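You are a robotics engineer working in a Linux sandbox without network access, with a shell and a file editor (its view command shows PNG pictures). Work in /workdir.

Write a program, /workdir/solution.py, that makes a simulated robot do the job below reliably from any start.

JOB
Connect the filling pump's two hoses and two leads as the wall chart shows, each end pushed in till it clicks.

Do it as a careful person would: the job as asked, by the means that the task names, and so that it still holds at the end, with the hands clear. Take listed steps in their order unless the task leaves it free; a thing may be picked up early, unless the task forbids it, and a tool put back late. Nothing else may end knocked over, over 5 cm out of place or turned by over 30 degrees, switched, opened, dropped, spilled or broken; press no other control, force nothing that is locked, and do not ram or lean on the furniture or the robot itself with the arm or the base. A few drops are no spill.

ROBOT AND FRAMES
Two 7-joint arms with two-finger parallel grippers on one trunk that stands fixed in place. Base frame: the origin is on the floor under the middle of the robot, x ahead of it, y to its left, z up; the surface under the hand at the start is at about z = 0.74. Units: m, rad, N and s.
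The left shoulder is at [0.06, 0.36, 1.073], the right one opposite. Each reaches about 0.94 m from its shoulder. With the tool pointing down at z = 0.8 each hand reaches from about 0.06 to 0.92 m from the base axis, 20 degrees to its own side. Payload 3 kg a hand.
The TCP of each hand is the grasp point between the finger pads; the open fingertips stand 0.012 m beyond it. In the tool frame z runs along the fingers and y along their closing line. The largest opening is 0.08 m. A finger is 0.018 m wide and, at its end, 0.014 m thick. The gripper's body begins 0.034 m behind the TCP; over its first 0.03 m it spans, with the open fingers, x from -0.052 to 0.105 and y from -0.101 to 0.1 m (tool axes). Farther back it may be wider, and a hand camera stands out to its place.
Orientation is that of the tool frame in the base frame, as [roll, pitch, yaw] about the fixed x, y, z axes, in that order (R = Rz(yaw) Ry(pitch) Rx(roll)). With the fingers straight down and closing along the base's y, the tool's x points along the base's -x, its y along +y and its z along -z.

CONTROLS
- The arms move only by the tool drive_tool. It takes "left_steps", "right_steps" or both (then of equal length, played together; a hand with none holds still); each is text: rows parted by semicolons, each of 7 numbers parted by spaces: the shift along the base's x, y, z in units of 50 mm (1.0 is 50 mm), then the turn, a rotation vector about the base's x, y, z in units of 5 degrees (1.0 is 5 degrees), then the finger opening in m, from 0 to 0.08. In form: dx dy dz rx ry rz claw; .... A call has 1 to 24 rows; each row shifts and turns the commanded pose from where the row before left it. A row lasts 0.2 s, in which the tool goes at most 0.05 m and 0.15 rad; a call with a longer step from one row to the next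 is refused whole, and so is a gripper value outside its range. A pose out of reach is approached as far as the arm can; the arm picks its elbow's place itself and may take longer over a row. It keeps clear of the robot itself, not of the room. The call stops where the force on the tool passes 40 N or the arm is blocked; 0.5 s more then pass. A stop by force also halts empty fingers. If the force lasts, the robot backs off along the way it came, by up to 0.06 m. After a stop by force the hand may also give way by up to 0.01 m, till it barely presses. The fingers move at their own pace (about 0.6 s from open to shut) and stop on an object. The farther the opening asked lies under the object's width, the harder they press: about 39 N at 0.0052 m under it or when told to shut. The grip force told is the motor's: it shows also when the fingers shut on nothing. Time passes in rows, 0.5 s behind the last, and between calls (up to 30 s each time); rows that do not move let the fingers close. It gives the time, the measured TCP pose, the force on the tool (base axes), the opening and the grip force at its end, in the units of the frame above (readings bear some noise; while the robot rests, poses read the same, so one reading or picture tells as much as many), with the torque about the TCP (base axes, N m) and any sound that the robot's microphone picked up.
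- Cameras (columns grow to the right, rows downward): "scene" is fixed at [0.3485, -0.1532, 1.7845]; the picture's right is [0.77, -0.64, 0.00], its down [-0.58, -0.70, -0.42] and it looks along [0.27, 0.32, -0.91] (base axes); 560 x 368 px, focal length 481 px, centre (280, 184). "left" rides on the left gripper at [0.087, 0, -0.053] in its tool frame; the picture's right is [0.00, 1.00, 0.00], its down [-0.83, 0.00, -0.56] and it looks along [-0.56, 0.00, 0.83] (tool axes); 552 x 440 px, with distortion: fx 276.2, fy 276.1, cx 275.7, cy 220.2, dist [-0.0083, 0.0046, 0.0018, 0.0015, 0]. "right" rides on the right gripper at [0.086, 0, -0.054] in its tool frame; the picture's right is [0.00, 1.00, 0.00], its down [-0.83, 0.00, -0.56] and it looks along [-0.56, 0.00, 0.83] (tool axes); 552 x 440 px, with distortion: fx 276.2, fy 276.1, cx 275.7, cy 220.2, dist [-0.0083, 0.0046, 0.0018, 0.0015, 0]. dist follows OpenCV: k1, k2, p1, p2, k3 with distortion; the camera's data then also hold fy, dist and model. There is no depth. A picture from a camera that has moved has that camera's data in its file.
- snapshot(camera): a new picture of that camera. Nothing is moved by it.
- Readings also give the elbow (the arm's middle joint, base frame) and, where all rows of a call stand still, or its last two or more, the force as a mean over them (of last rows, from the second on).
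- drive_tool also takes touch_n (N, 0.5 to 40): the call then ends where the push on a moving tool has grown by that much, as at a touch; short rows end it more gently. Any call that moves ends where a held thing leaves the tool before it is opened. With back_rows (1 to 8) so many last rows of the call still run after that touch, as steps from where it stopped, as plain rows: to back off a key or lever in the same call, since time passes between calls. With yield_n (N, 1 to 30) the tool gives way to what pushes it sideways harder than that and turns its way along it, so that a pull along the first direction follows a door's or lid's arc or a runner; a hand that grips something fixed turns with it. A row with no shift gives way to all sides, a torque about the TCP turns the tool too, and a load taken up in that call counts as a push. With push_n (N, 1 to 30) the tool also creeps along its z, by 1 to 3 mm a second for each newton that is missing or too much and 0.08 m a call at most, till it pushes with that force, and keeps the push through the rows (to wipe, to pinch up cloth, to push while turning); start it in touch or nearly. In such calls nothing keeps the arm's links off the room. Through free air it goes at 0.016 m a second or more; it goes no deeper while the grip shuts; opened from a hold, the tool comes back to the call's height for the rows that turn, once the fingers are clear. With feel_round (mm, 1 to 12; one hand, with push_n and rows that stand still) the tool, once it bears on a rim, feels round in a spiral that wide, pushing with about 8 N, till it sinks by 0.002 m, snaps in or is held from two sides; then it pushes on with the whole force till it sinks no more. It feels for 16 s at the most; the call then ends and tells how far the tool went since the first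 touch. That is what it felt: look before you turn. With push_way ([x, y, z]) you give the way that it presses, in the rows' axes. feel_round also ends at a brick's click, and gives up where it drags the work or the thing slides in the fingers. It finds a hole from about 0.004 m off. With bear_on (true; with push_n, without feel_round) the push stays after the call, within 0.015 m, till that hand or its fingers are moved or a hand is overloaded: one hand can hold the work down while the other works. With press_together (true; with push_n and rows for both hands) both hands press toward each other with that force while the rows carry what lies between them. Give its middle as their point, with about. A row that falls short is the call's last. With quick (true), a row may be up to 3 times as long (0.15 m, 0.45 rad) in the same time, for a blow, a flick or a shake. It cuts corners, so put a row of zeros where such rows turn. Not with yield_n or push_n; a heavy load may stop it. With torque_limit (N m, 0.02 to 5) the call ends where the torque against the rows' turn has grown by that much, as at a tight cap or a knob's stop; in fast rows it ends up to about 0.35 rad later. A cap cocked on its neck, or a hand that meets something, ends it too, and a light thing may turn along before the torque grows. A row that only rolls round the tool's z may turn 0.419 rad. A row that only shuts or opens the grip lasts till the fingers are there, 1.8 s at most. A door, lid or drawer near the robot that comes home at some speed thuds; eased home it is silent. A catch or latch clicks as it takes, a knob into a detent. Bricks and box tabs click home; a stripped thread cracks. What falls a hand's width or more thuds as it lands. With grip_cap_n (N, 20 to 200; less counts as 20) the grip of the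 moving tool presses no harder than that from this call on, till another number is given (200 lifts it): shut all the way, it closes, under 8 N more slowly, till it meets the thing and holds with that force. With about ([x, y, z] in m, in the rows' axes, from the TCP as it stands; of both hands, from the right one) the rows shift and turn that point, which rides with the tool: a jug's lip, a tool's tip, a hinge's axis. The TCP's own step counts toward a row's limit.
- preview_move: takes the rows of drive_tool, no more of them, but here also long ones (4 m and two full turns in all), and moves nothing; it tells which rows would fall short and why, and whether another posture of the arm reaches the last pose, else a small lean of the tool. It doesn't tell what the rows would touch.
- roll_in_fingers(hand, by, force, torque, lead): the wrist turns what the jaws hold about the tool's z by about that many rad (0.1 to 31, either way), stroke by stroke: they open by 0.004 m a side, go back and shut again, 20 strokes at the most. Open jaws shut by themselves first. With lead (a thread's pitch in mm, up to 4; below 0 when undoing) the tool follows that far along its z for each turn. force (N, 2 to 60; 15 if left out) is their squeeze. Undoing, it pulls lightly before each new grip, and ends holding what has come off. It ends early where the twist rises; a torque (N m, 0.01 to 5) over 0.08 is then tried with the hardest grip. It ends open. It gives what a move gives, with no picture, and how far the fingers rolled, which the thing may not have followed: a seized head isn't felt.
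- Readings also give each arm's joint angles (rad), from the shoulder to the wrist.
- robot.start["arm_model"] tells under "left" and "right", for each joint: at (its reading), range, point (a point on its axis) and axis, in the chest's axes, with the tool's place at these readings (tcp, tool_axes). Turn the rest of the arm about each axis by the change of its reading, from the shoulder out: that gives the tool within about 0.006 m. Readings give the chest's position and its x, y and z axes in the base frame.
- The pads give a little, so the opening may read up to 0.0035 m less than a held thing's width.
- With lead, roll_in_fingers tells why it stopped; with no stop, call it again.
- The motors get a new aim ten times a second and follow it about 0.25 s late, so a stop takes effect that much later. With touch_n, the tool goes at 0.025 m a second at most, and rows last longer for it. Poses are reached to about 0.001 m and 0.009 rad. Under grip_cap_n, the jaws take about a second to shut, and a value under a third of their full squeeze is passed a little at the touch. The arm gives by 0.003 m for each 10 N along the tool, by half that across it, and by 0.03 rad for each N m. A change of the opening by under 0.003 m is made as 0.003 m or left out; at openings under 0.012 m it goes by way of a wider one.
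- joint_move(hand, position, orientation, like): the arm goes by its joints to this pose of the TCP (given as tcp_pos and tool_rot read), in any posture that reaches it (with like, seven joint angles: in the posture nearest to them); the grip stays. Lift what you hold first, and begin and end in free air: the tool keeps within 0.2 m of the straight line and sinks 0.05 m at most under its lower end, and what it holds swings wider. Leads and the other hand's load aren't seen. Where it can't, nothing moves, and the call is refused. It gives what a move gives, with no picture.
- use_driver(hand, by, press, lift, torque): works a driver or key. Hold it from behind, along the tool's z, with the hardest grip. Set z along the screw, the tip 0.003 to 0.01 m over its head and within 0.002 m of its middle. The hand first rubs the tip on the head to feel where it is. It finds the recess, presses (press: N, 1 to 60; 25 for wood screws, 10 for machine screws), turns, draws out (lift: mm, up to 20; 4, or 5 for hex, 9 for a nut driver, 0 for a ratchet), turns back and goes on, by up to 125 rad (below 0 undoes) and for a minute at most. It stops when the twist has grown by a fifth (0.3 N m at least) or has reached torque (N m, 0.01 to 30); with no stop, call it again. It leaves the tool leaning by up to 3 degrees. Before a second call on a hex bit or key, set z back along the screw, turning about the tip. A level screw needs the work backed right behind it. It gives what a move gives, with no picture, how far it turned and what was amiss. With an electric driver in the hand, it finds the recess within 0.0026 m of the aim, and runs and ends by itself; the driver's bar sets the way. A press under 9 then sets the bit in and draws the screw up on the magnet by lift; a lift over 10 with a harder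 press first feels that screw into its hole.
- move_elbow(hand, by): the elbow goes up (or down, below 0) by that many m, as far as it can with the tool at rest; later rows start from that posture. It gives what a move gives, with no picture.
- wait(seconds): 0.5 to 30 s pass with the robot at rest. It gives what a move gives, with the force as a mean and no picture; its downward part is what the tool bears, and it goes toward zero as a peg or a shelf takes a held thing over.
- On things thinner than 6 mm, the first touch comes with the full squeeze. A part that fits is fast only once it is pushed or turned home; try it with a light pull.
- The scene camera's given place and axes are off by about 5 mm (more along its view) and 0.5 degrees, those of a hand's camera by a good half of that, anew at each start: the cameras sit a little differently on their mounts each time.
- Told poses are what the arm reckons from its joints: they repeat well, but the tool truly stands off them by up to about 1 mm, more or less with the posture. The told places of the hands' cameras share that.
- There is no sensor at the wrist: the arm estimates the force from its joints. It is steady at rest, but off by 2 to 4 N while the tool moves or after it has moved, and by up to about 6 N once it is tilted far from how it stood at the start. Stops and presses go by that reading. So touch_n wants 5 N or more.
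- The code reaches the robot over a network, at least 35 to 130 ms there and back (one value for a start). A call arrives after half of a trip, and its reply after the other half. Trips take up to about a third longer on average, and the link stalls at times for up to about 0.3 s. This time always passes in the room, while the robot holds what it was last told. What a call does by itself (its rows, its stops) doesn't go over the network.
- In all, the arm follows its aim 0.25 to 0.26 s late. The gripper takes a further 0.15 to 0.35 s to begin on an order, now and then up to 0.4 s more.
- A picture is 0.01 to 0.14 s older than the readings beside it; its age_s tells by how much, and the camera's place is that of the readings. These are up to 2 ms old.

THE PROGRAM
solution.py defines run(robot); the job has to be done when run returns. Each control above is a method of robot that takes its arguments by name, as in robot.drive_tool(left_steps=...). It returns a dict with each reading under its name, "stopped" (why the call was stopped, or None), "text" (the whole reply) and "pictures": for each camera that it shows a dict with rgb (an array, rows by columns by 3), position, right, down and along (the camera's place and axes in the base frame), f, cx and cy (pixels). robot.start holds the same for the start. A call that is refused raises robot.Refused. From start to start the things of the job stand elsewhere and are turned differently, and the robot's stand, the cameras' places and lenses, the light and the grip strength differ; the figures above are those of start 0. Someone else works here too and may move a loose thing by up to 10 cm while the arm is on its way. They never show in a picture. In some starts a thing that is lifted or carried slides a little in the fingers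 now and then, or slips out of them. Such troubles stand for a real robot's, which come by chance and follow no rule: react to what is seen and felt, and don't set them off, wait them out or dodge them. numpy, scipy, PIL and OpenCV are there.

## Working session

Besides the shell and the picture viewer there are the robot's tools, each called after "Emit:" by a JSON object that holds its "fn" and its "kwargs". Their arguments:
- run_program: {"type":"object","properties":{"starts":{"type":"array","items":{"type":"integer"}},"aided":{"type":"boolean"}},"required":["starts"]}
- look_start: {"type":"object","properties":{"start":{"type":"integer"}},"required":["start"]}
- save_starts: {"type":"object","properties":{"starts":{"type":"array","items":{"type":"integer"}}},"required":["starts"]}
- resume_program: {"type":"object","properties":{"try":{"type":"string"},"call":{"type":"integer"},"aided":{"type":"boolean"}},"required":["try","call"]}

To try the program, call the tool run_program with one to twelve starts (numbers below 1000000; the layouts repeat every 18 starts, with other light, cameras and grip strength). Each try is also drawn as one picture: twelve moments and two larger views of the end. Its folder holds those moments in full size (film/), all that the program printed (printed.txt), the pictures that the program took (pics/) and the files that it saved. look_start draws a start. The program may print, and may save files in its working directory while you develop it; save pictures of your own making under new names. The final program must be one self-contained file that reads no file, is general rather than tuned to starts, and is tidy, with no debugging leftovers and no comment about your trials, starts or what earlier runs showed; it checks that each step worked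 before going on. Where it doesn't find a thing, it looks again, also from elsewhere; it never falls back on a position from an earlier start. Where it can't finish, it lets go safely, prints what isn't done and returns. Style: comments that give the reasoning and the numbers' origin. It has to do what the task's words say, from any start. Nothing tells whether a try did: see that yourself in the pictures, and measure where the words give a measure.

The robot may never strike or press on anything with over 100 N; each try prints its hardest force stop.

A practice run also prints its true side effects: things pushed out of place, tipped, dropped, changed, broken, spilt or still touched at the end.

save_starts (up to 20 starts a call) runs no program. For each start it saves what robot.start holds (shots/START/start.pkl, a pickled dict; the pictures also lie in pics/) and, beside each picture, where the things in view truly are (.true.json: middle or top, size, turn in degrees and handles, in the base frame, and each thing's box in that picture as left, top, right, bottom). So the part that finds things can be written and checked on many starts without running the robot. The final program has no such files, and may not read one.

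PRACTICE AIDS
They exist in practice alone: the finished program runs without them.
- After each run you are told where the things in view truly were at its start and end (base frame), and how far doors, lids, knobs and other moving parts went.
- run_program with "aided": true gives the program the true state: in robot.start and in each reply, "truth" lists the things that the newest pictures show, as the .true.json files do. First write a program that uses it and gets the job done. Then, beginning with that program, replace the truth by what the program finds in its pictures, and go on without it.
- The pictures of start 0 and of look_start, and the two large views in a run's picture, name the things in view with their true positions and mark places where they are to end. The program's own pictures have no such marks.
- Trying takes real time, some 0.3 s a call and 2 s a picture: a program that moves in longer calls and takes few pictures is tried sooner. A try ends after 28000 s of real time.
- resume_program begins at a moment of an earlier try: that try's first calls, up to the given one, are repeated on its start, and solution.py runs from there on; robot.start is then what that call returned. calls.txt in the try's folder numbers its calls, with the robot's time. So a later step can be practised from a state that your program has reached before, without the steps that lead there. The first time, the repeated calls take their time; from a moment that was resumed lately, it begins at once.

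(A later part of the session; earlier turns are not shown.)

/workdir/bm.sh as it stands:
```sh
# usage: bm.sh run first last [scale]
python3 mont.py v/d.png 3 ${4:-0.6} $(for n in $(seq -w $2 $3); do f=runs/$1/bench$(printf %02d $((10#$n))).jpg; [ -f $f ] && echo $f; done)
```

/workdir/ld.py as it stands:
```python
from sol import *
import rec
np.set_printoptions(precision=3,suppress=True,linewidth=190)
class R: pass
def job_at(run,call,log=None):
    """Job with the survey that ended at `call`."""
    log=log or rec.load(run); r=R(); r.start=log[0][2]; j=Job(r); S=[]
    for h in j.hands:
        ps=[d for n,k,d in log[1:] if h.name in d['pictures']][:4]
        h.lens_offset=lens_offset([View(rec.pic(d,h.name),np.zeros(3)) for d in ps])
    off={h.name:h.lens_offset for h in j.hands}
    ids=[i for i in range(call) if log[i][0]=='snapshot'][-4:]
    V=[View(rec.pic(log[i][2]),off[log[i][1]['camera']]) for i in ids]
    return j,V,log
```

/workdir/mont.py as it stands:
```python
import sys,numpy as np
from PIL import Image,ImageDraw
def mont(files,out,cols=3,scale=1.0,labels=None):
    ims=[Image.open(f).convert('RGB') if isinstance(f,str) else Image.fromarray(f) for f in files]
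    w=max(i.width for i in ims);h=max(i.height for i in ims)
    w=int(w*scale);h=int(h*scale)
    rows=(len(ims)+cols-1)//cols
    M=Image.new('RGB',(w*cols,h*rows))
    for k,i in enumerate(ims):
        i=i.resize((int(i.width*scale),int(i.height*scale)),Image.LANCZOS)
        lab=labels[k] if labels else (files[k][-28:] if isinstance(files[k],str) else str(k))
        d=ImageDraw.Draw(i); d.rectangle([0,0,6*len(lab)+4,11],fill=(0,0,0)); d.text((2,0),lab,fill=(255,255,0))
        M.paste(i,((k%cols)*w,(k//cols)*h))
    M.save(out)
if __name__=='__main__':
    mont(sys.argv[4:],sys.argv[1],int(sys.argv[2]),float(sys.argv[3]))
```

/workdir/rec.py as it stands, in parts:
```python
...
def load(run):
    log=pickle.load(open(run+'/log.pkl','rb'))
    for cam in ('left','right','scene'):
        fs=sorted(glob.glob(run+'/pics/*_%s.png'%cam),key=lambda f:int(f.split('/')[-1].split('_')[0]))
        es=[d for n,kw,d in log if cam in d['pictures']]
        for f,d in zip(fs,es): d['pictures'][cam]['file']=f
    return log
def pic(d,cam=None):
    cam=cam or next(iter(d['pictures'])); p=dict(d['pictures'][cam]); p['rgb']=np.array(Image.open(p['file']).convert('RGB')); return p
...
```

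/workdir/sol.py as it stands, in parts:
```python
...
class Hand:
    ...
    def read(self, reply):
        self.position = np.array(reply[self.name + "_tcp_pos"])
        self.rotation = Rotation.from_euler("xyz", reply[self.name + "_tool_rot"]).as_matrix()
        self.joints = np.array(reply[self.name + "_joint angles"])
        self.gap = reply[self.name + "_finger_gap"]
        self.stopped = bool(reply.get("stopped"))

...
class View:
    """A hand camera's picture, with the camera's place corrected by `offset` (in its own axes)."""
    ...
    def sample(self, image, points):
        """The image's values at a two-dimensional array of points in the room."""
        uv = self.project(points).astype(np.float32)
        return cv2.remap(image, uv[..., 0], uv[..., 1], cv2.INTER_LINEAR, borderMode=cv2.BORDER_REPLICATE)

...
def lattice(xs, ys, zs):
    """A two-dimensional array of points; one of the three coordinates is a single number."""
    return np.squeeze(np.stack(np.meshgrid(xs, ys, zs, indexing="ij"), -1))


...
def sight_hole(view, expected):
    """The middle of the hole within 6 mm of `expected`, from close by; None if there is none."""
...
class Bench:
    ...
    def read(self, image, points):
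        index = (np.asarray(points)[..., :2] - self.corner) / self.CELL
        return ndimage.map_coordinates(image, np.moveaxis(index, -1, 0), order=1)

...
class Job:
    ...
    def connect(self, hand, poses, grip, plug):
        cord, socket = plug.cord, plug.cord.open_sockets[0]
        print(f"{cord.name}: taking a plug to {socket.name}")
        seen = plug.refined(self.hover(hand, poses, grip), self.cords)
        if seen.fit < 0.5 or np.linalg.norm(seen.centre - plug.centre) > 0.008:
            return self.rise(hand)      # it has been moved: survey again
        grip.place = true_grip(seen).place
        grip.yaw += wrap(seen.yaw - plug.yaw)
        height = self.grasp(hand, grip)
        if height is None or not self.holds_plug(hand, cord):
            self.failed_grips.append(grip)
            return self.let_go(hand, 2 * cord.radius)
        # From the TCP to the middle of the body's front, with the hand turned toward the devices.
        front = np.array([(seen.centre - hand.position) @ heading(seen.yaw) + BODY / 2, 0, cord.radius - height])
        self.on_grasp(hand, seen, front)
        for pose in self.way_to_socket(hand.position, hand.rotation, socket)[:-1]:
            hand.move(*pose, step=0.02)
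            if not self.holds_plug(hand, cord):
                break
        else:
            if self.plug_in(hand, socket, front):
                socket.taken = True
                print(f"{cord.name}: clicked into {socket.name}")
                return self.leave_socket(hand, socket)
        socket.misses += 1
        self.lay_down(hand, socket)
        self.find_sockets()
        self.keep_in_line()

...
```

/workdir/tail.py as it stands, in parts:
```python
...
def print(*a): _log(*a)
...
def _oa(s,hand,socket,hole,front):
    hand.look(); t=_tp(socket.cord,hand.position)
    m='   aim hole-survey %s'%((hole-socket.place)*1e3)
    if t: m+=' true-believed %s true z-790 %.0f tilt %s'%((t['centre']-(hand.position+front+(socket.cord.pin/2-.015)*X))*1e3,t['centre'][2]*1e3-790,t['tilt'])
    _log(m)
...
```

```bash
cd /workdir; cat > show.sh <<'E'
# usage: show.sh run  -> condensed log
awk '/survey [0-9]/{printf "\n[%s] ",$3; next} /plan plug/{sub(/.*plan plug/,"");printf "%s; ",$0; next} /moving a plug/{printf "MOVE %s(%s) ",$2,$1; next} /taking a plug/{printf "TAKE %s %s(%s) ",$2,$NF,$1; next} /  grip /{sub(/.*yaw/,"gy");sub(/height/,"h");sub(/ z [0-9.]*/,"");sub(/behind /,"b");printf "%s; ",$0; next} /grasp /{sub(/.*tilt /,"");next} / aim /{printf "aim(t%s) ",$NF; next} /push (9|24)/{printf "p%s:%s%s ",$3,$6,($10=="True"?"CLICK":""); next} / rock /{printf "rock:%s%s ",$6,($8=="True"?"CLICK":""); next} /clicked/{next} / push /{printf "push %s %s; ",$(NF-1),$NF; next} {printf "%s ",$0}' runs/$1/dev.txt | tr -s ' '; echo
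E
sh show.sh 012_start36; sh bm.sh 012_start36 1 19 0.55
```

```text
push 0.7189 False; push 0.7220 True; push 0.7121 False; push 0.7216 True; push 0.7219 True; push 0.7220 True; push 0.7219 True; 
[1] [657.8 415.5] yaw 74 fit 0.80 raised 0.0 to [596.9 417.5]; MOVE black(77) gy 29 tilt 26 open 53 b0.0 h 15.7 gap 28.4; 
[2] TAKE black DC(105) gy 53 tilt 30 open 27 b0.0 h 16.1 gap 11.9; aim(t91) p9:-35.3 aim(t91) p9:-33.9 aim(t89) p9:-36.6 aim(t89) p9:-35.0 aim(t90) p9:-37.3 aim(t90) p9:-36.4 
[3] TAKE black DC(180) gy 59 tilt 30 open 27 b0.0 h 16.0 gap 12.0; aim(t90) p9:-31.9 p24:-25.7CLICK 
[4] [ 630.9 -168.7] yaw -83 fit 0.80 raised 0.0 to [ 596.9 -182.5]; MOVE yellow(212) gy -38 tilt 8 open 53 b0.0 h 14.4 gap 12.0; 
[5] TAKE yellow SIGNAL(240) gy -58 tilt 30 open 27 b0.0 h 15.9 gap 12.0; aim(t89) p9:-35.5 p24:-24.4CLICK 
[6] TAKE red INLET(274) gy -96 tilt 30 open 31 b0.0 h 16.0 gap 15.7; aim(t91) p9:-40.3 p24:-40.2 rock:-40.1 rock:-40.1 
[7] TAKE red INLET(328) gy -60 tilt 30 open 31 b0.0 h 15.8 gap 15.6; aim(t93) p9:-41.2 aim(t93) p9:-41.3 aim(t92) p9:-38.3 p24:-29.0 rock:-25.3CLICK 
[8] [441.1 455.4] yaw 102 fit 0.93 raised 0.0 to [536.9 447.5]; MOVE blue(374) gy 102 tilt 8 open 30 b0.0 h 14.2 gap 15.7; 
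[9] TAKE blue OUTLET(402) gy 71 tilt 30 open 31 b0.0 h 15.7 gap 15.7; aim(t95) p9:-38.3 p24:-33.8 rock:-33.5 rock:-33.0 
[10] TAKE blue OUTLET(455) gy 67 tilt 30 open 31 b0.0 h 16.1 gap 15.6; aim(t90) p9:-43.1 aim(t90) p9:-43.1 aim(t90) p9:-43.2 aim(t91) p9:-40.6 aim(t90) p9:-43.4 aim(t90) p9:-40.4 p24:-27.1CLICK 
[11] [580.1 172.2] yaw 105 fit 0.80 raised 4.5 to [476.9 52.5]; MOVE yellow(515) 528 !! move left short [-0.4 -0.5 -0. ] at [476.5 52. 798.1] stopped True 
[12] [555.4 227.8] yaw 75 fit 0.74 raised 7.5 to [476.9 -37.5]; MOVE red(538) 
[13] [517.5 -48.2] yaw -110 fit 0.60 raised 0.0 to [596.9 137.5]; MOVE black(565) gy -110 tilt 8 open 26 b0.0 h 13.3 gap 11.9; 
[14] TAKE black POWER(593) gy -19 tilt 30 open 27 b0.0 h 16.0 gap 12.1; aim(t88) p9:-33.4 p24:-28.1CLICK 
[15] TAKE blue IN(627) gy -83 tilt 30 open 31 b0.0 h 15.8 gap 15.8; aim(t90) p9:-36.9 p24:-24.6CLICK 
[16] [424.3 -10.9] yaw 68 fit 0.60 raised 0.0 to [491.9 27.5]; MOVE red(659) gy 68 tilt 8 open 30 b0.0 h 14.1 gap 15.7; 
[17] TAKE red OUT(687) gy 57 tilt 30 open 31 b0.0 h 15.6 gap 15.6; 703 !! move right short [-29.2 -11. 0.2] at [607.7 64. 815.2] stopped False 704 !! move right short [-45.5 -11.8 32. ] at [613.1 63.2 809.7] stopped False 712 !! move right short [ -0.9 -1.3 -25.6] at [594.5 59.8 781.2] stopped False 713 !! move right short [ 24.2 -2.7 -181.8] at [586.1 57.1 828.2] stopped False 
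[18] TAKE red OUT(732) gy 64 tilt 30 open 31 b0.0 h 16.0 gap 15.7; aim(t90) p9:-38.4 p24:-27.5CLICK 
[19] 765 Stopped: no plug can be reached 767 Not done: the yellow lead is not in pump SWITCH. 
```

View /workdir/v/d.png

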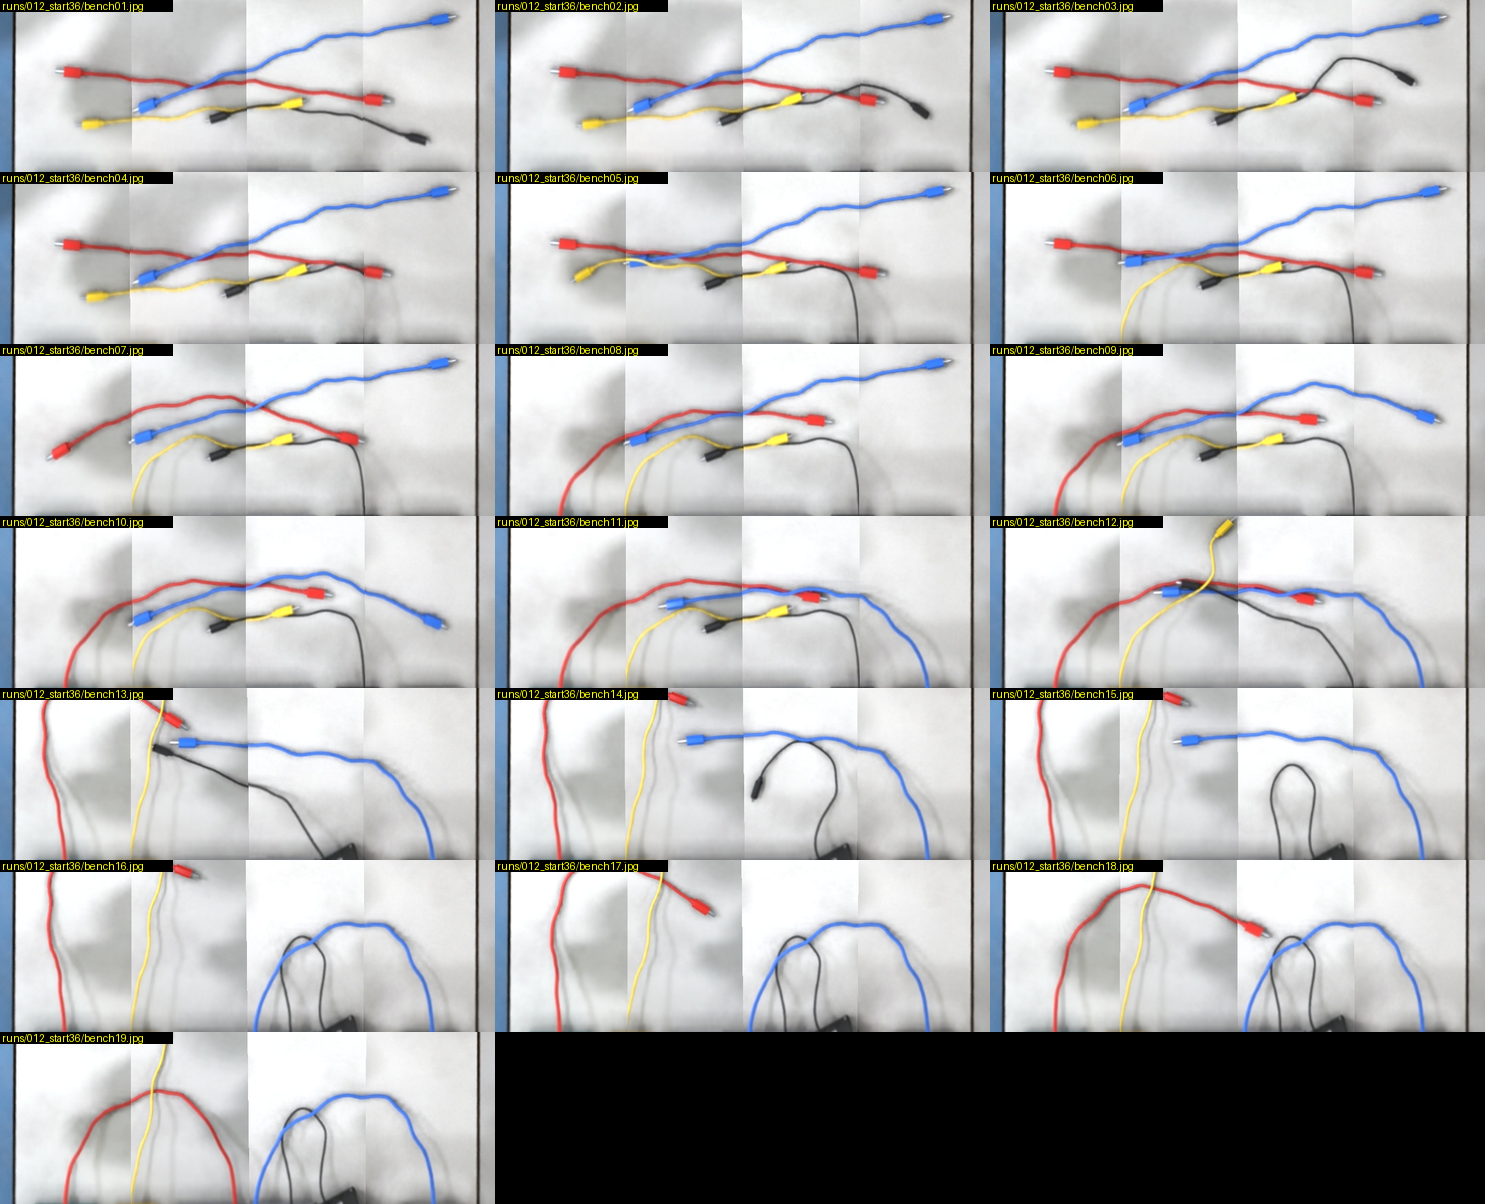

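```bash
cd /workdir && for r in 36 41 40; do echo == $r; grep -E "taking|grasp| aim |push (9|24)|rock" runs/012_start$r/dev.txt | sed -e 's/hole-survey/h/;s/true-believed/tb/;s/true z-790/z/;s/ stopped / /;s/click //;s/gap.*//;s/to face//;s/taking a plug to//' | awk '/push|rock/{printf " |%s %s %s",$3,$4,substr($5,1,1) substr($6,1,1); next} {printf "\n%s",$0}' | tr -s ' ' | cut -c1-150; done | head -120
```

```text
== 36

 105 black lead: 12 V unit DC
 118 grasp l yaw 53 fit 0.73 front [ 26.6 0. -10.1] 
 128 aim h [-1. 1. -0.6] tb [0.7 0.1 1.4] z 1 tilt 91 |9 -35.3 TF
 133 aim h [-1. 1. -0.6] tb [ 0.8 -0.1 0.3] z 2 tilt 91 |9 -33.9 TF
 139 aim h [-1. 1. -0.6] tb [1.4 0.3 0.3] z -2 tilt 89 |9 -36.6 TF
 143 aim h [-1. 1. -0.6] tb [0.3 0.7 0.7] z 0 tilt 89 |9 -35.0 TF
 147 aim h [-1. 1. -0.6] tb [ 0.5 -0.3 0.8] z 0 tilt 90 |9 -37.3 TF
 151 aim h [-1. 1. -0.6] tb [0.6 0.3 0.7] z 3 tilt 90 |9 -36.4 TF
 180 black lead: 12 V unit DC
 193 grasp l yaw 59 fit 0.77 front [ 26.3 0. -10. ] 
 200 aim h [-1. 1.5 -0.6] tb [-0.7 0.5 1.2] z 1 tilt 90 |9 -31.9 TF |24 -25.7 FT
 240 yellow lead: start box SIGNAL
 253 grasp r yaw -58 fit 0.87 front [26.5 0. -9.9] 
 262 aim h [-1. -0. -0.7] tb [-1.6 0.2 1. ] z 0 tilt 89 |9 -35.5 FF |24 -24.4 FT
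 274 red hose: nozzle INLET
 287 grasp r yaw -96 fit 0.66 front [27.4 0. -8.1] 
 296 aim h [-1. 0.5 -0.3] tb [-3.3 0. 0.6] z 0 tilt 91 |9 -40.3 TF |24 -40.2 TF |22 -40.1 F |30 -40.1 F
 328 red hose: nozzle INLET
 341 grasp r yaw -60 fit 0.75 front [27.6 0. -7.9] 
 350 aim h [-1. -0.9 -0.2] tb [-1.9 0.5 0.9] z 1 tilt 93 |9 -41.2 TF
 355 aim h [-1. -0.9 -0.2] tb [-2.3 -0.3 1. ] z 3 tilt 93 |9 -41.3 TF
 361 aim h [-1. -0.9 -0.2] tb [-2.5 0.5 1.1] z -1 tilt 92 |9 -38.3 TF |24 -29.0 FF |22 -25.3 T
 402 blue hose: can OUTLET
 415 grasp l yaw 71 fit 0.82 front [26.6 0. -7.8] 
 422 aim h [-1. -0. -0.8] tb [0.2 0.4 0.7] z 0 tilt 95 |9 -38.3 FF |24 -33.8 TF |22 -33.5 F |30 -33.0 F
 455 blue hose: can OUTLET
 468 grasp l yaw 67 fit 0.79 front [26.9 0. -8.2] 
 477 aim h [-1. 0.8 -0.6] tb [ 0. -0.5 0.6] z -1 tilt 90 |9 -43.1 TF
 483 aim h [-1. 0.8 -0.6] tb [0. 0. 0.8] z 3 tilt 90 |9 -43.1 TF
 489 aim h [-1. 0.8 -0.6] tb [0.6 0.2 0.6] z -3 tilt 90 |9 -43.2 TF
 495 aim h [-1. 0.8 -0.6] tb [ 0.7 -0.4 0.2] z 0 tilt 91 |9 -40.6 TF
 499 aim h [-1. 0.8 -0.6] tb [0.6 0. 0.5] z 0 tilt 90 |9 -43.4 TF
 503 aim h [-1. 0.8 -0.6] tb [0.4 0. 0.6] z 0 tilt 90 |9 -40.4 TF |24 -27.1 TT
 593 black lead: pump POWER
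 606 grasp l yaw -19 fit 0.70 front [ 26.9 0. -10. ] 
 615 aim h [-1. 1.1 -0.6] tb [0.5 0.8 0.8] z 1 tilt 88 |9 -33.4 TF |24 -28.1 TT
 627 blue hose: pump IN
 640 grasp l yaw -83 fit 0.68 front [26.7 0. -7.9] 
 647 aim h [-1. 0.3 -0.7] tb [-2.2 0.3 0.4] z 0 tilt 90 |9 -36.9 FF |24 -24.6 FT
 687 red hose: pump OUT
 700 grasp r yaw 57 fit 0.76 front [27.3 0. -7.7] 
 732 red hose: pump OUT
 745 grasp l yaw 64 fit 0.88 front [27. 0. -8.1] 
 753 aim h [-1. 2.1 -0.9] tb [ 0.3 -0.6 0.9] z 0 tilt 90 |9 -38.4 FF |24 -27.5 TT
== 41

 89 black lead: 12 V unit DC
 102 grasp l yaw 94 fit 0.73 front [27.3 0. -9.8] 
 110 aim h [-1. 1.8 -1.1] tb [ 0.3 -0.4 1.3] z 0 tilt 90 |9 -34.4 TF
 115 aim h [-1. 1.8 -1.1] tb [0.5 0.5 1.6] z 3 tilt 90 |9 -34.3 TF
 120 aim h [-1. 1.8 -1.1] tb [ 0.8 -0.2 0.8] z -3 tilt 88 |9 -37.5 TF
 124 aim h [-1. 1.8 -1.1] tb [0.7 0.1 0.9] z 0 tilt 89 |9 -34.7 TF
 128 aim h [-1. 1.8 -1.1] tb [0.5 0.5 1. ] z 0 tilt 90 |9 -37.4 TF
 133 aim h [-1. 1.8 -1.1] tb [-0.3 0. 1. ] z 2 tilt 89 |9 -33.4 FF |24 -27.7 TT
 145 yellow lead: start box SIGNAL
 158 grasp r yaw -80 fit 0.90 front [27.5 0. -9.7] 
 166 aim h [-1. 0.8 -0.7] tb [-0.9 0.6 0.4] z 0 tilt 91 |9 -36.6 FF |24 -26.3 FT
 178 red hose: nozzle INLET
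 191 grasp r yaw -84 fit 0.70 front [27.6 0. -8. ] 
 200 aim h [-1. -0. -0.9] tb [-0.7 0.2 -0.2] z -1 tilt 90 |9 -39.9 TF |24 -26.5 FT
 240 blue hose: can OUTLET
 253 grasp l yaw 71 fit 0.76 front [27.4 0. -8.2] 
 260 aim h [-1. 0.5 -1.5] tb [-0.6 0.6 1.3] z 0 tilt 90 |9 -37.8 FF |24 -27.5 TT
 299 black lead: pump POWER
 312 grasp l yaw -59 fit 0.76 front [27.3 0. -9.9] 
 320 aim h [-1. 0.9 -0.9] tb [-0.3 0.5 1.3] z 0 tilt 90 |9 -34.2 TF |24 -27.5 FT
 332 yellow lead: pump SWITCH
 345 grasp r yaw 59 fit 0.86 front [ 27.1 0. -10.1] 
 353 aim h [-1. 0.2 -0.7] tb [-0.4 -0.1 0.7] z 0 tilt 91 |9 -35.6 FF |24 -25.7 FT
 421 blue hose: pump IN
 434 grasp l yaw -97 fit 0.68 front [27.7 0. -7.8] 
 443 aim h [-1. 1.6 -1.1] tb [-0.5 0. 0.3] z -1 tilt 90 |9 -41.2 TF
 449 aim h [-1. 1.6 -1.1] tb [ 0.4 -0.2 1.1] z 3 tilt 90 |9 -43.8 TF
 453 aim h [-1. 1.6 -1.1] tb [-0.2 0.7 1.3] z -2 tilt 90 |9 -43.5 TF
 457 aim h [-1. 1.6 -1.1] tb [0.3 0.9 0.9] z 0 tilt 90 |9 -41.0 TF
 462 aim h [-1. 1.6 -1.1] tb [0.5 0.1 1.1] z 0 tilt 90 |9 -43.5 TF
 466 aim h [-1. 1.6 -1.1] tb [-0.3 -0.2 0.9] z 0 tilt 90 |9 -38.6 FF |24 -27.5 TT
 478 red hose: pump OUT
 491 grasp l yaw 45 fit 0.79 front [27.2 0. -8.1] 
 500 aim h [-1. 1. -1.] tb [ 1.1 -0.5 1.5] z 0 tilt 91 |9 -39.0 FF |24 -28.2 TT
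== 40

 115 black lead: 12 V unit DC
 128 grasp l yaw 102 fit 0.59 front [26.9 0. -9.9] 
 136 aim h [-1. 0.1 -0.9] tb [-0.1 0.1 1.2] z 0 tilt 90 |9 -33.4 TF |24 -27.0 FT
 216 yellow lead: start box SIGNAL
 229 grasp r yaw -26 fit 0.83 front [ 27.2 0. -10.1] 
 238 aim h [-1. 2.2 -1. ] tb [-2.5 -0.2 2. ] z 0 tilt 86 |9 -35.6 FF |24 -24.3 FT
 250 blue hose: can OUTLET
 263 grasp l yaw 68 fit 0.79 front [27.5 0. -7.8] 
 273 aim h [-1. -0.4 -0.5] tb [0.1 0.9 1. ] z 0 tilt 93 |9 -38.4 FF |24 -25.4 TT
 285 red hose: nozzle INLET
 298 grasp r yaw -99 fit 0.66 front [26.9 0. -7.8] 
 305 aim h [-1. 0.7 -0.4] tb [-1.2 -0.5 0.7] z 0 tilt 91 |9 -40.8 TF
 309 aim h [-1. 0.7 -0.4] tb [-1.2 0. 0.7] z 3 tilt 91 |9 -40.9 TF
 313 aim h [-1. 0.7 -0.4] tb [-1.9 -0.5 1.1] z -2 tilt 91 |9 -41.0 TF
 318 aim h [-1. 0.7 -0.4] tb [-1.9 -0.4 0.4] z 0 tilt 91 |9 -36.6 FF |24 -24.8 FT
 441 yellow lead: pump SWITCH
 454 grasp r yaw 110 fit 0.87 front [26.4 0. -9.6] 
 463 aim h [-1. 2.9 -0.9] tb [ 0.2 0.2 -0.2] z -1 tilt 92 |9 -34.6 FF |24 -32.0 TF |22 -31.8 F |30 -24.0 T
 505 black lead: pump POWER
 518 grasp l yaw -70 fit 0.67 front [26.8 0. -9.6] 
 526 aim h [-1. 1.1 -0.8] tb [-1.1 0.2 0.9] z 0 tilt 90 |9 -34.9 TF
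 532 aim h [-1. 1.1 -0.8] tb [-1.7 0.2 1.5] z 3 tilt 90 |9 -31.9 FF |24 -25.1 FT
 648 blue hose: pump IN
 661 grasp l yaw -62 fit 0.81 front [27.6 0. -8.3] 
 671 aim h [-1. 0.6 -0.4] tb [-0.1 0. 0.9] z 1 tilt 91 |9 -38.5 FF |24 -27.3 TT
 683 red hose: pump OUT
 696 grasp l yaw 52 fit 0.81 front [26.8 0. -7.8] 
 705 aim h [-1. 1.2 -0.1] tb [0.9 0.2 0.5] z 0 tilt 90 |9 -37.4 FF |24 -27.0 TT
```

```bash
cd /workdir && cat > t17.py <<'E'
import rec,mont,sys,numpy as np,re
from PIL import Image
out=[];lab=[]
for run,calls in (('012_start36',(128,200,296,422,477,647)),('012_start41',(110,166,443)),('012_start40',(238,305,463))):
    log=rec.load('runs/'+run)
    for c in calls:
        ids=[i for i in range(c-12,c) if log[i][0]=='snapshot']
        i=ids[-2]
        p=rec.pic(log[i][2]); im=Image.fromarray(p['rgb'][205:345,206:346]).resize((350,350),Image.BICUBIC)
        out.append(np.array(im)); lab.append(f'{run[-2:]} {c}')
mont.mont(out,'v/a.png',4,1,lab)
E
python3 t17.py
```

```text
(no output)
```

View /workdir/v/a.png

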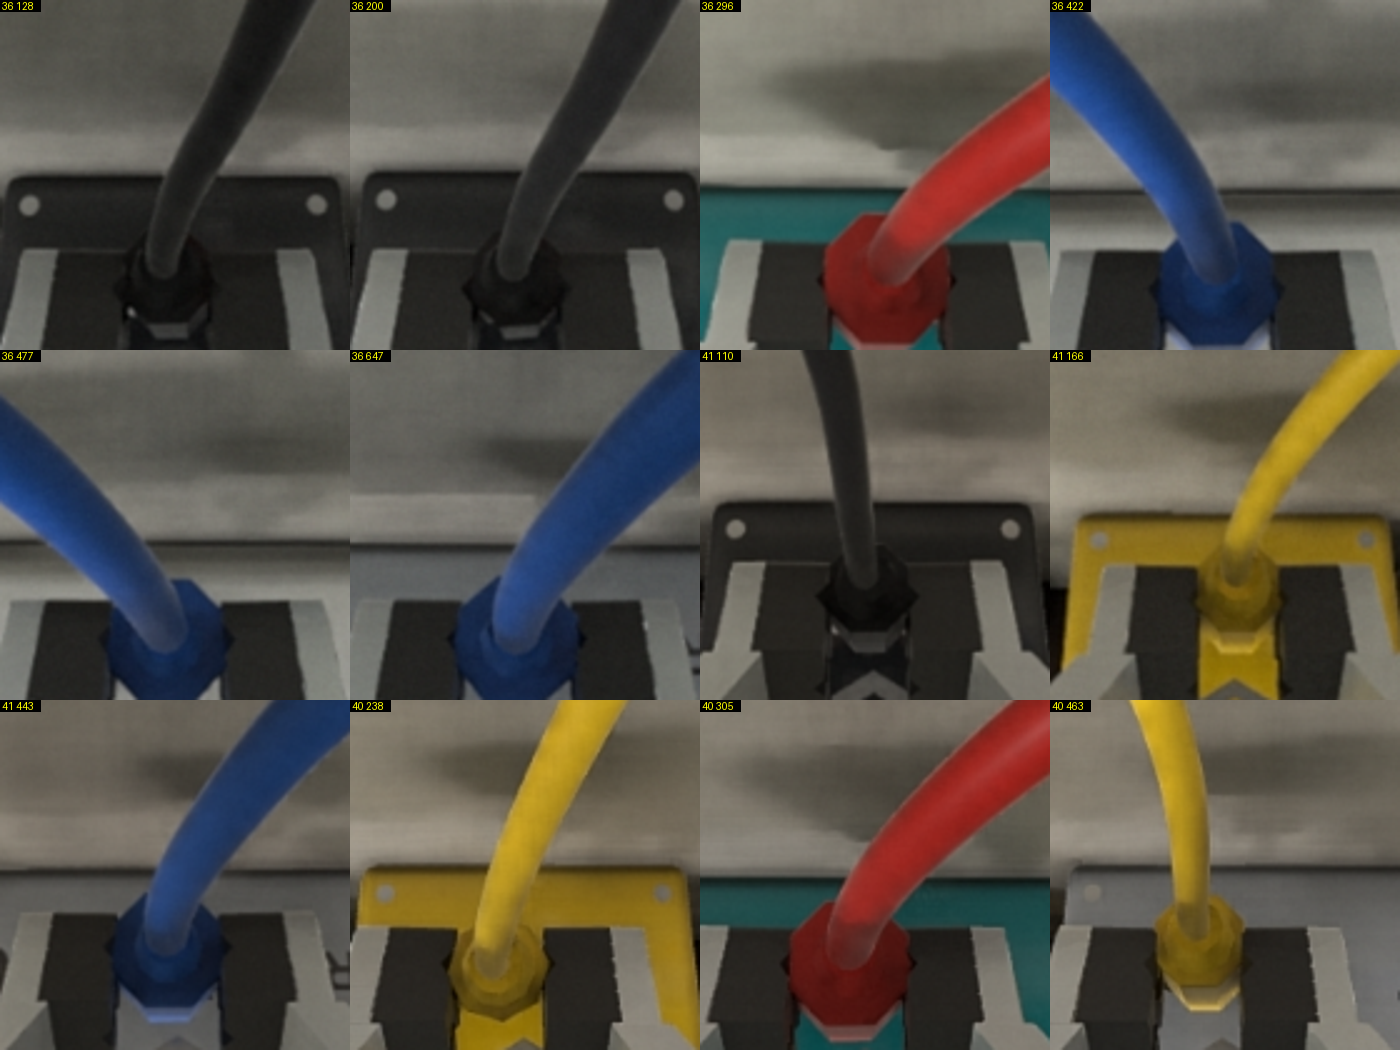

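```bash
cd /workdir && cat > t18.py <<'E'
import rec,sys,numpy as np,re,glob
np.set_printoptions(precision=1,suppress=True,linewidth=200)
for run in sys.argv[1:]:
    log=rec.load('runs/'+run); L=open(f'runs/{run}/dev.txt').read().splitlines(); rows=[]
    for n,l in enumerate(L):
        if 'taking' in l: col=l.split()[1]; sock=l.split(' to ')[-1]
        if ' aim ' in l:
            c=int(l.split()[0]); i=max(i for i in range(c-2,c) if log[i][0]=='snapshot'); d=log[i][2]; h=log[i][1]['camera']
            dd=[log[k][2] for k in range(i-3,i) if log[k][0]=='drive_tool'][-1]
            p=np.array(dd[h+'_tcp_pos'])
            ts=[t for t in d['truth'] if t['name'] in(col+' plug',col+' coupling')]
            if not ts: continue
            t=min(ts,key=lambda t:np.linalg.norm(np.array(t['centre'])-p))
            rows.append([sock,h[0],p,np.array(t['centre']),t['tilt'],L[n+1].split()[5],col,c])
    for sock,h,p,c,tilt,depth,col,call in rows:
        fin=[np.array(t['centre']) for n,k,d in log[call:] for t in d.get('truth',[]) if t['name'] in(col+' plug',col+' coupling') and abs(t['centre'][2]-.79)<.0015 and abs(t['centre'][1]-c[1])<.008 and t['centre'][0]>c[0]+.012]
        if fin: print(run[-2:],sock[-7:],h,'plug-seat y,z',((c-fin[0])*1e3)[1:],'tcp-plug y %.1f'%((p-c)[1]*1e3),'tilt',tilt,depth)
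E
python3 t18.py 012_start36 012_start41 012_start40 | awk '{k=$1$2$3; if(k!=p) printf "\n"; else {sub(/.*y,z/,"  ")}; p=k; printf "%s",$0}' | sed 's/tcp-plug y//g;s/tilt //g;s/plug-seat y,z//' | cut -c1-260; python3 - <<'E'
import sys; sys.path.insert(0,'/workdir')
import rec
log=rec.load('/workdir/runs/012_start36')
for n,k,d in log[126:129]:
    for t in d.get('truth',[]):
        if 'black plug' in t['name']: print(t)
E
```

```text
36 unit DC l  [-1.  1.]  -0.1 91 -35.3   [-1.  2.]  0.1 91 -33.9   [-1. -2.]  -0.3 89 -36.6   [2. 0.]  -0.7 89 -35.0   [-4.  0.]  0.3 90 -37.3   [-1.  3.]  -0.3 90 -36.4   [0. 1.]  -0.5 90 -31.9
36  SIGNAL r  [-1.  0.]  -0.2 89 -35.5
36 e INLET r  [-2.  1.]  0.0 91 -40.3   [-1.  2.]  -0.5 93 -41.2   [-2.  4.]  0.3 93 -41.3   [-1.  0.]  -0.5 92 -38.3
36  OUTLET l  [0. 1.]  -0.4 95 -38.3   [-1. -1.]  0.5 90 -43.1   [-1.  3.]  0.0 90 -43.1   [-1. -3.]  -0.2 90 -43.2   [1. 0.]  0.4 91 -40.6   [-4.  0.]  0.0 90 -43.4   [1. 0.]  0.0 90 -40.4
36 p POWER l  [0. 1.]  -0.8 88 -33.4
36 pump IN l  [0. 0.]  -0.3 90 -36.9
36 ump OUT l  [-1.  0.]  0.6 90 -38.4
41 unit DC l  [-1.  0.]  0.4 90 -34.4   [0. 3.]  -0.5 90 -34.3   [-1. -3.]  0.2 88 -37.5   [2. 0.]  -0.1 89 -34.7   [-3.  0.]  -0.5 90 -37.4   [-1.  2.]  0.0 89 -33.4
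41  SIGNAL r  [-1.  0.]  -0.6 91 -36.6
41 e INLET r  [-1. -1.]  -0.2 90 -39.9
41  OUTLET l  [0. 0.]  -0.6 90 -37.8
41 p POWER l  [0. 0.]  -0.5 90 -34.2
41  SWITCH r  [-1.  0.]  0.1 91 -35.6
41 pump IN l  [ 0. -1.]  0.0 90 -41.2   [-1.  3.]  0.2 90 -43.8   [ 0. -2.]  -0.7 90 -43.5   [3. 0.]  -0.9 90 -41.0   [-3.  0.]  -0.1 90 -43.5   [2. 0.]  0.2 90 -38.6
41 ump OUT l  [0. 0.]  0.5 91 -39.0
40 unit DC l  [-1.  0.]  -0.1 90 -33.4
40  SIGNAL r  [0. 0.]  0.2 86 -35.6
40  OUTLET l  [0. 0.]  -0.9 93 -38.4
40 e INLET r  [-2.  0.]  0.5 91 -40.8   [-1.  3.]  0.0 91 -40.9   [-2. -2.]  0.5 91 -41.0   [1. 0.]  0.4 91 -36.6
40  SWITCH r  [0. 0.]  -0.2 92 -34.6
40 p POWER l  [-1.  0.]  -0.2 90 -34.9   [0. 3.]  -0.2 90 -31.9
40 pump IN l  [-1.  1.]  0.0 91 -38.5
40 ump OUT l  [0. 0.]  -0.2 90 -37.4
{'name': 'black plug', 'centre': [0.697, 0.307, 0.791], 'size': [0.013, 0.013, 0.04], 'yaw': 164.0, 'tilt': 91, 'foot_top_z': [0.784, 0.797]}
{'name': 'black plug', 'centre': [0.623, 0.08, 0.747], 'size': [0.013, 0.013, 0.04], 'yaw': 177.0, 'tilt': 89, 'foot_top_z': [0.74, 0.754]}
{'name': 'black plug', 'centre': [0.697, 0.307, 0.791], 'size': [0.013, 0.013, 0.04], 'yaw': 165.0, 'tilt': 91, 'foot_top_z': [0.784, 0.797]}
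{'name': 'black plug', 'centre': [0.623, 0.08, 0.747], 'size': [0.013, 0.013, 0.04], 'yaw': 177.0, 'tilt': 89, 'foot_top_z': [0.74, 0.754]}
{'name': 'black plug', 'centre': [0.704, 0.307, 0.79], 'size': [0.013, 0.013, 0.04], 'yaw': 159.0, 'tilt': 91, 'foot_top_z': [0.783, 0.797]}
{'name': 'black plug', 'centre': [0.623, 0.08, 0.747], 'size': [0.013, 0.013, 0.04], 'yaw': 179.0, 'tilt': 89, 'foot_top_z': [0.74, 0.754]}
```

```bash
cd /workdir && cat > t17.py <<'E'
from ld import *
import mont,re
out=[];lab=[]
for run,calls in (('012_start36',(128,296,422,477)),('012_start41',(110,166,443,500)),('012_start40',(238,305,463,526))):
    log=rec.load('runs/'+run); j,V,_=job_at(None,77,log); off={h.name:h.lens_offset for h in j.hands}
    for c in calls:
        ids=[i for i in range(c-12,c) if log[i][0]=='snapshot']
        i=ids[-2]; h=log[i][1]['camera']; v=View(rec.pic(log[i][2]),off[h])
        p=np.array(log[i-1][2][h+'_tcp_pos']); ex=np.array([.721,p[1],.79])
        hole=sight_hole(v,ex)
        span=np.arange(-.016,.016,.0001); g=ex+lattice(0,span,span)
        im=np.clip(v.sample(v.rgb,g)*1.3,0,255).astype(np.uint8).transpose(1,0,2)[::-1].copy()
        u=((hole-ex)[1:]+.016)/.0001
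        cv2.circle(im,(int(u[0]),int(320-u[1])),2,(0,255,0),-1); cv2.circle(im,(int(u[0]),int(320-u[1])),60,(0,255,0),1)
        out.append(im); lab.append(f'{run[-2:]} {c} {off[h][0]*1e3:.1f}')
mont.mont(out,'v/a.png',4,1,lab)
E
python3 t17.py
```

```text
(no output)
```

View /workdir/v/a.png

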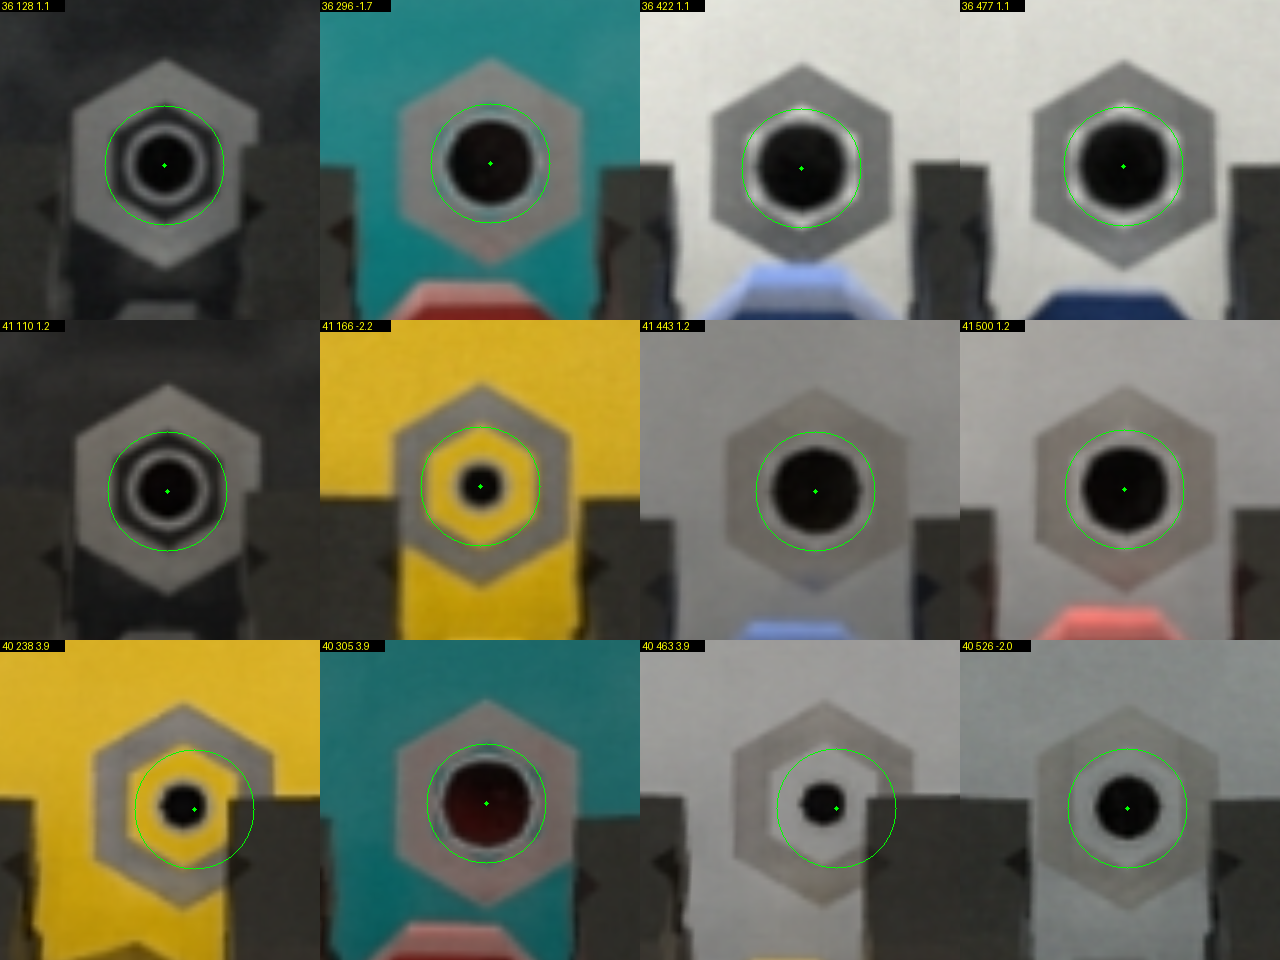

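```bash
cd /workdir && sh show.sh 012_start42 | sed 's/aim([a-z0-9]*) p9:[-0-9.]* //g' | cut -c1-230; python3 mont.py v/d.png 4 0.42 runs/012_start42/bench*.jpg runs/012_start38/bench{01,05,06,07,08,09,10,11,12,13,14,15}.jpg;  sh show.sh 012_start38 | sed 's/aim([a-z0-9]*) p9:[-0-9.]* //g' | cut -c1-200 | head -17
```

```text
push 0.7555 False; push 0.7582 False; push 0.7720 False; push 0.7725 False; push 0.7719 True; push 0.7724 True; push 0.7724 True; push 0.7719 True; push 0.7724 True; 
[1] TAKE black DC(93) gy 79 tilt 30 open 27 b0.0 h 15.9 gap 12.2; p24:-25.3CLICK 
[2] [674.2 -98.1] yaw -91 fit 0.88 raised 0.0 to [ 627.4 -132.9]; MOVE yellow(131) gy 64 tilt 26 open 37 b0.0 h 16.1 gap 12.2; 
[3] TAKE yellow SIGNAL(159) gy -75 tilt 30 open 27 b0.0 h 15.9 gap 12.2; p24:-26.5CLICK 
[4] TAKE blue OUTLET(193) gy 103 tilt 30 open 31 b0.0 h 15.7 gap 15.8; p24:-30.5 rock:-30.1 rock:-23.9CLICK 
[5] [652.7 -5.7] yaw -72 fit 0.58 raised 0.0 to [577.1 0.6]; MOVE red(228) gy -88 tilt 8 open 22 b0.095 h 14.0 gap 5.3; 
[6] TAKE red INLET(257) gy -70 tilt 30 open 31 b0.0 h 15.8 gap 15.8; p24:-26.5CLICK 
[7] [546.9 136.2] yaw -105 fit 0.64 raised 7.5 to [632.4 292.1]; MOVE black(291) 
[8] TAKE black POWER(318) gy -58 tilt 30 open 27 b0.0 h 15.8 gap 12.2; p24:-24.3CLICK 
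[9] [672.8 289. ] yaw 52 fit 0.58 raised 0.0 to [635.8 76.5]; MOVE red(351) gy 52 tilt 8 open 22 b0.047 h 14.0 gap 7.8; 
[10] [570.1 193.9] yaw 73 fit 0.53 raised 0.0 to [592.4 147.1]; MOVE red(379) gy 73 tilt 8 open 38 b0.0 h 14.2 gap 15.8; 
[11] [598.7 -82.3] yaw -102 fit 0.89 raised 0.0 to [612.4 212.1]; MOVE blue(407) gy -102 tilt 8 open 30 b0.0 h 14.2 gap 16.0; 
[12] [550. 4.9] yaw -62 fit 0.90 raised 0.0 to [592.4 237.1]; MOVE blue(435) gy -62 tilt 8 open 30 b0.0 h 14.0 gap 16.8; 
[13] [508.9 192.5] yaw 76 fit 0.57 raised 0.0 to [562.4 67.1]; MOVE red(463) gy 76 tilt 8 open 30 b0.0 h 14.1 gap 16.0; 
[14] [456.9 2.6] yaw 127 fit 0.86 raised 7.5 to [542.4 12.1]; MOVE yellow(492) 
[15] [479.7 27.3] yaw -87 fit 0.82 raised 0.0 to [528.5 258. ]; MOVE blue(512) gy -103 tilt 8 open 16 b0.047 h 13.9 gap 5.1; 
[16] 540 Stopped: no plug can be reached 542 Not done: the blue hose is not in pump IN. 542 Not done: the red hose is not in pump OUT. 542 Not done: the yellow lead is not in pump SWITCH. 
push 0.7220 True; push 0.7059 True; push 0.7221 True; push 0.7220 True; push 0.7223 True; push 0.7221 True; 
[1] TAKE black DC(85) gy 85 tilt 30 open 27 b0.0 h 16.2 gap 12.0; p24:-24.2CLICK 
[2] [ 629.8 -197. ] yaw -77 fit 0.87 raised 0.0 to [ 597.1 -191.3]; MOVE yellow(118) gy -52 tilt 26 open 37 b0.0 h 15.9 gap 12.0; 
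[3] TAKE yellow SIGNAL(146) gy -76 tilt 30 open 27 b0.0 h None gap 27.5; 
[4] TAKE yellow SIGNAL(167) gy -61 tilt 30 open 35 b0.0 h 15.8 gap 12.0; p24:-26.4CLICK 
[5] TAKE red INLET(200) gy -98 tilt 30 open 31 b0.0 h 15.6 gap 15.5; p24:-26.6CLICK 
[6] [510.8 465.1] yaw 99 fit 0.88 raised 0.0 to [537.1 448.7]; MOVE blue(232) gy 99 tilt 8 open 30 b0.0 h 14.4 gap 15.8; 
[7] TAKE blue OUTLET(260) gy 83 tilt 30 open 31 b0.0 h 16.1 gap 15.8; p24:-24.6CLICK 
[8] [533.2 31.5] yaw -116 fit 0.66 raised 7.5 to [477.1 158.7]; MOVE black(292) 
[9] [586.6 243.1] yaw 76 fit 0.74 raised 7.5 to [477.1 68.7]; MOVE red(319) 
[10] [444.8 29.3] yaw -132 fit 0.61 raised 7.5 to [512.1 158.7]; MOVE black(346) 
[11] [720.9 309.2] yaw 95 fit 0.63 raised 0.0 to [560.8 330.4]; MOVE black(373) 
[12] [553.7 -34.3] yaw -91 fit 0.70 raised 0.0 to [556. 141.4]; MOVE blue(389) gy -95 tilt 8 open 22 b0.031 h 13.9 gap 4.8; 
[13] TAKE black POWER(417) gy -70 tilt 30 open 27 b0.0 h 16.2 gap 12.6; p24:-26.6CLICK 
[14] [564.9 108.2] yaw -49 fit 0.75 raised 0.0 to [532.1 118.7]; MOVE blue(451) gy -49 tilt 8 open 30 b0.0 h 14.0 gap 15.8; 
[15] [533.1 117.3] yaw -56 fit 0.73 raised 0.0 to [562.1 148.7]; MOVE blue(479) gy -56 tilt 8 open 30 b0.0 h 14.1 gap 15.8; 
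[16] TAKE red OUT(507) gy 67 tilt 30 open 31 b0.0 h 15.9 gap 15.8; p24:-31.5 rock:-31.1 rock:-25.3CLICK 
```

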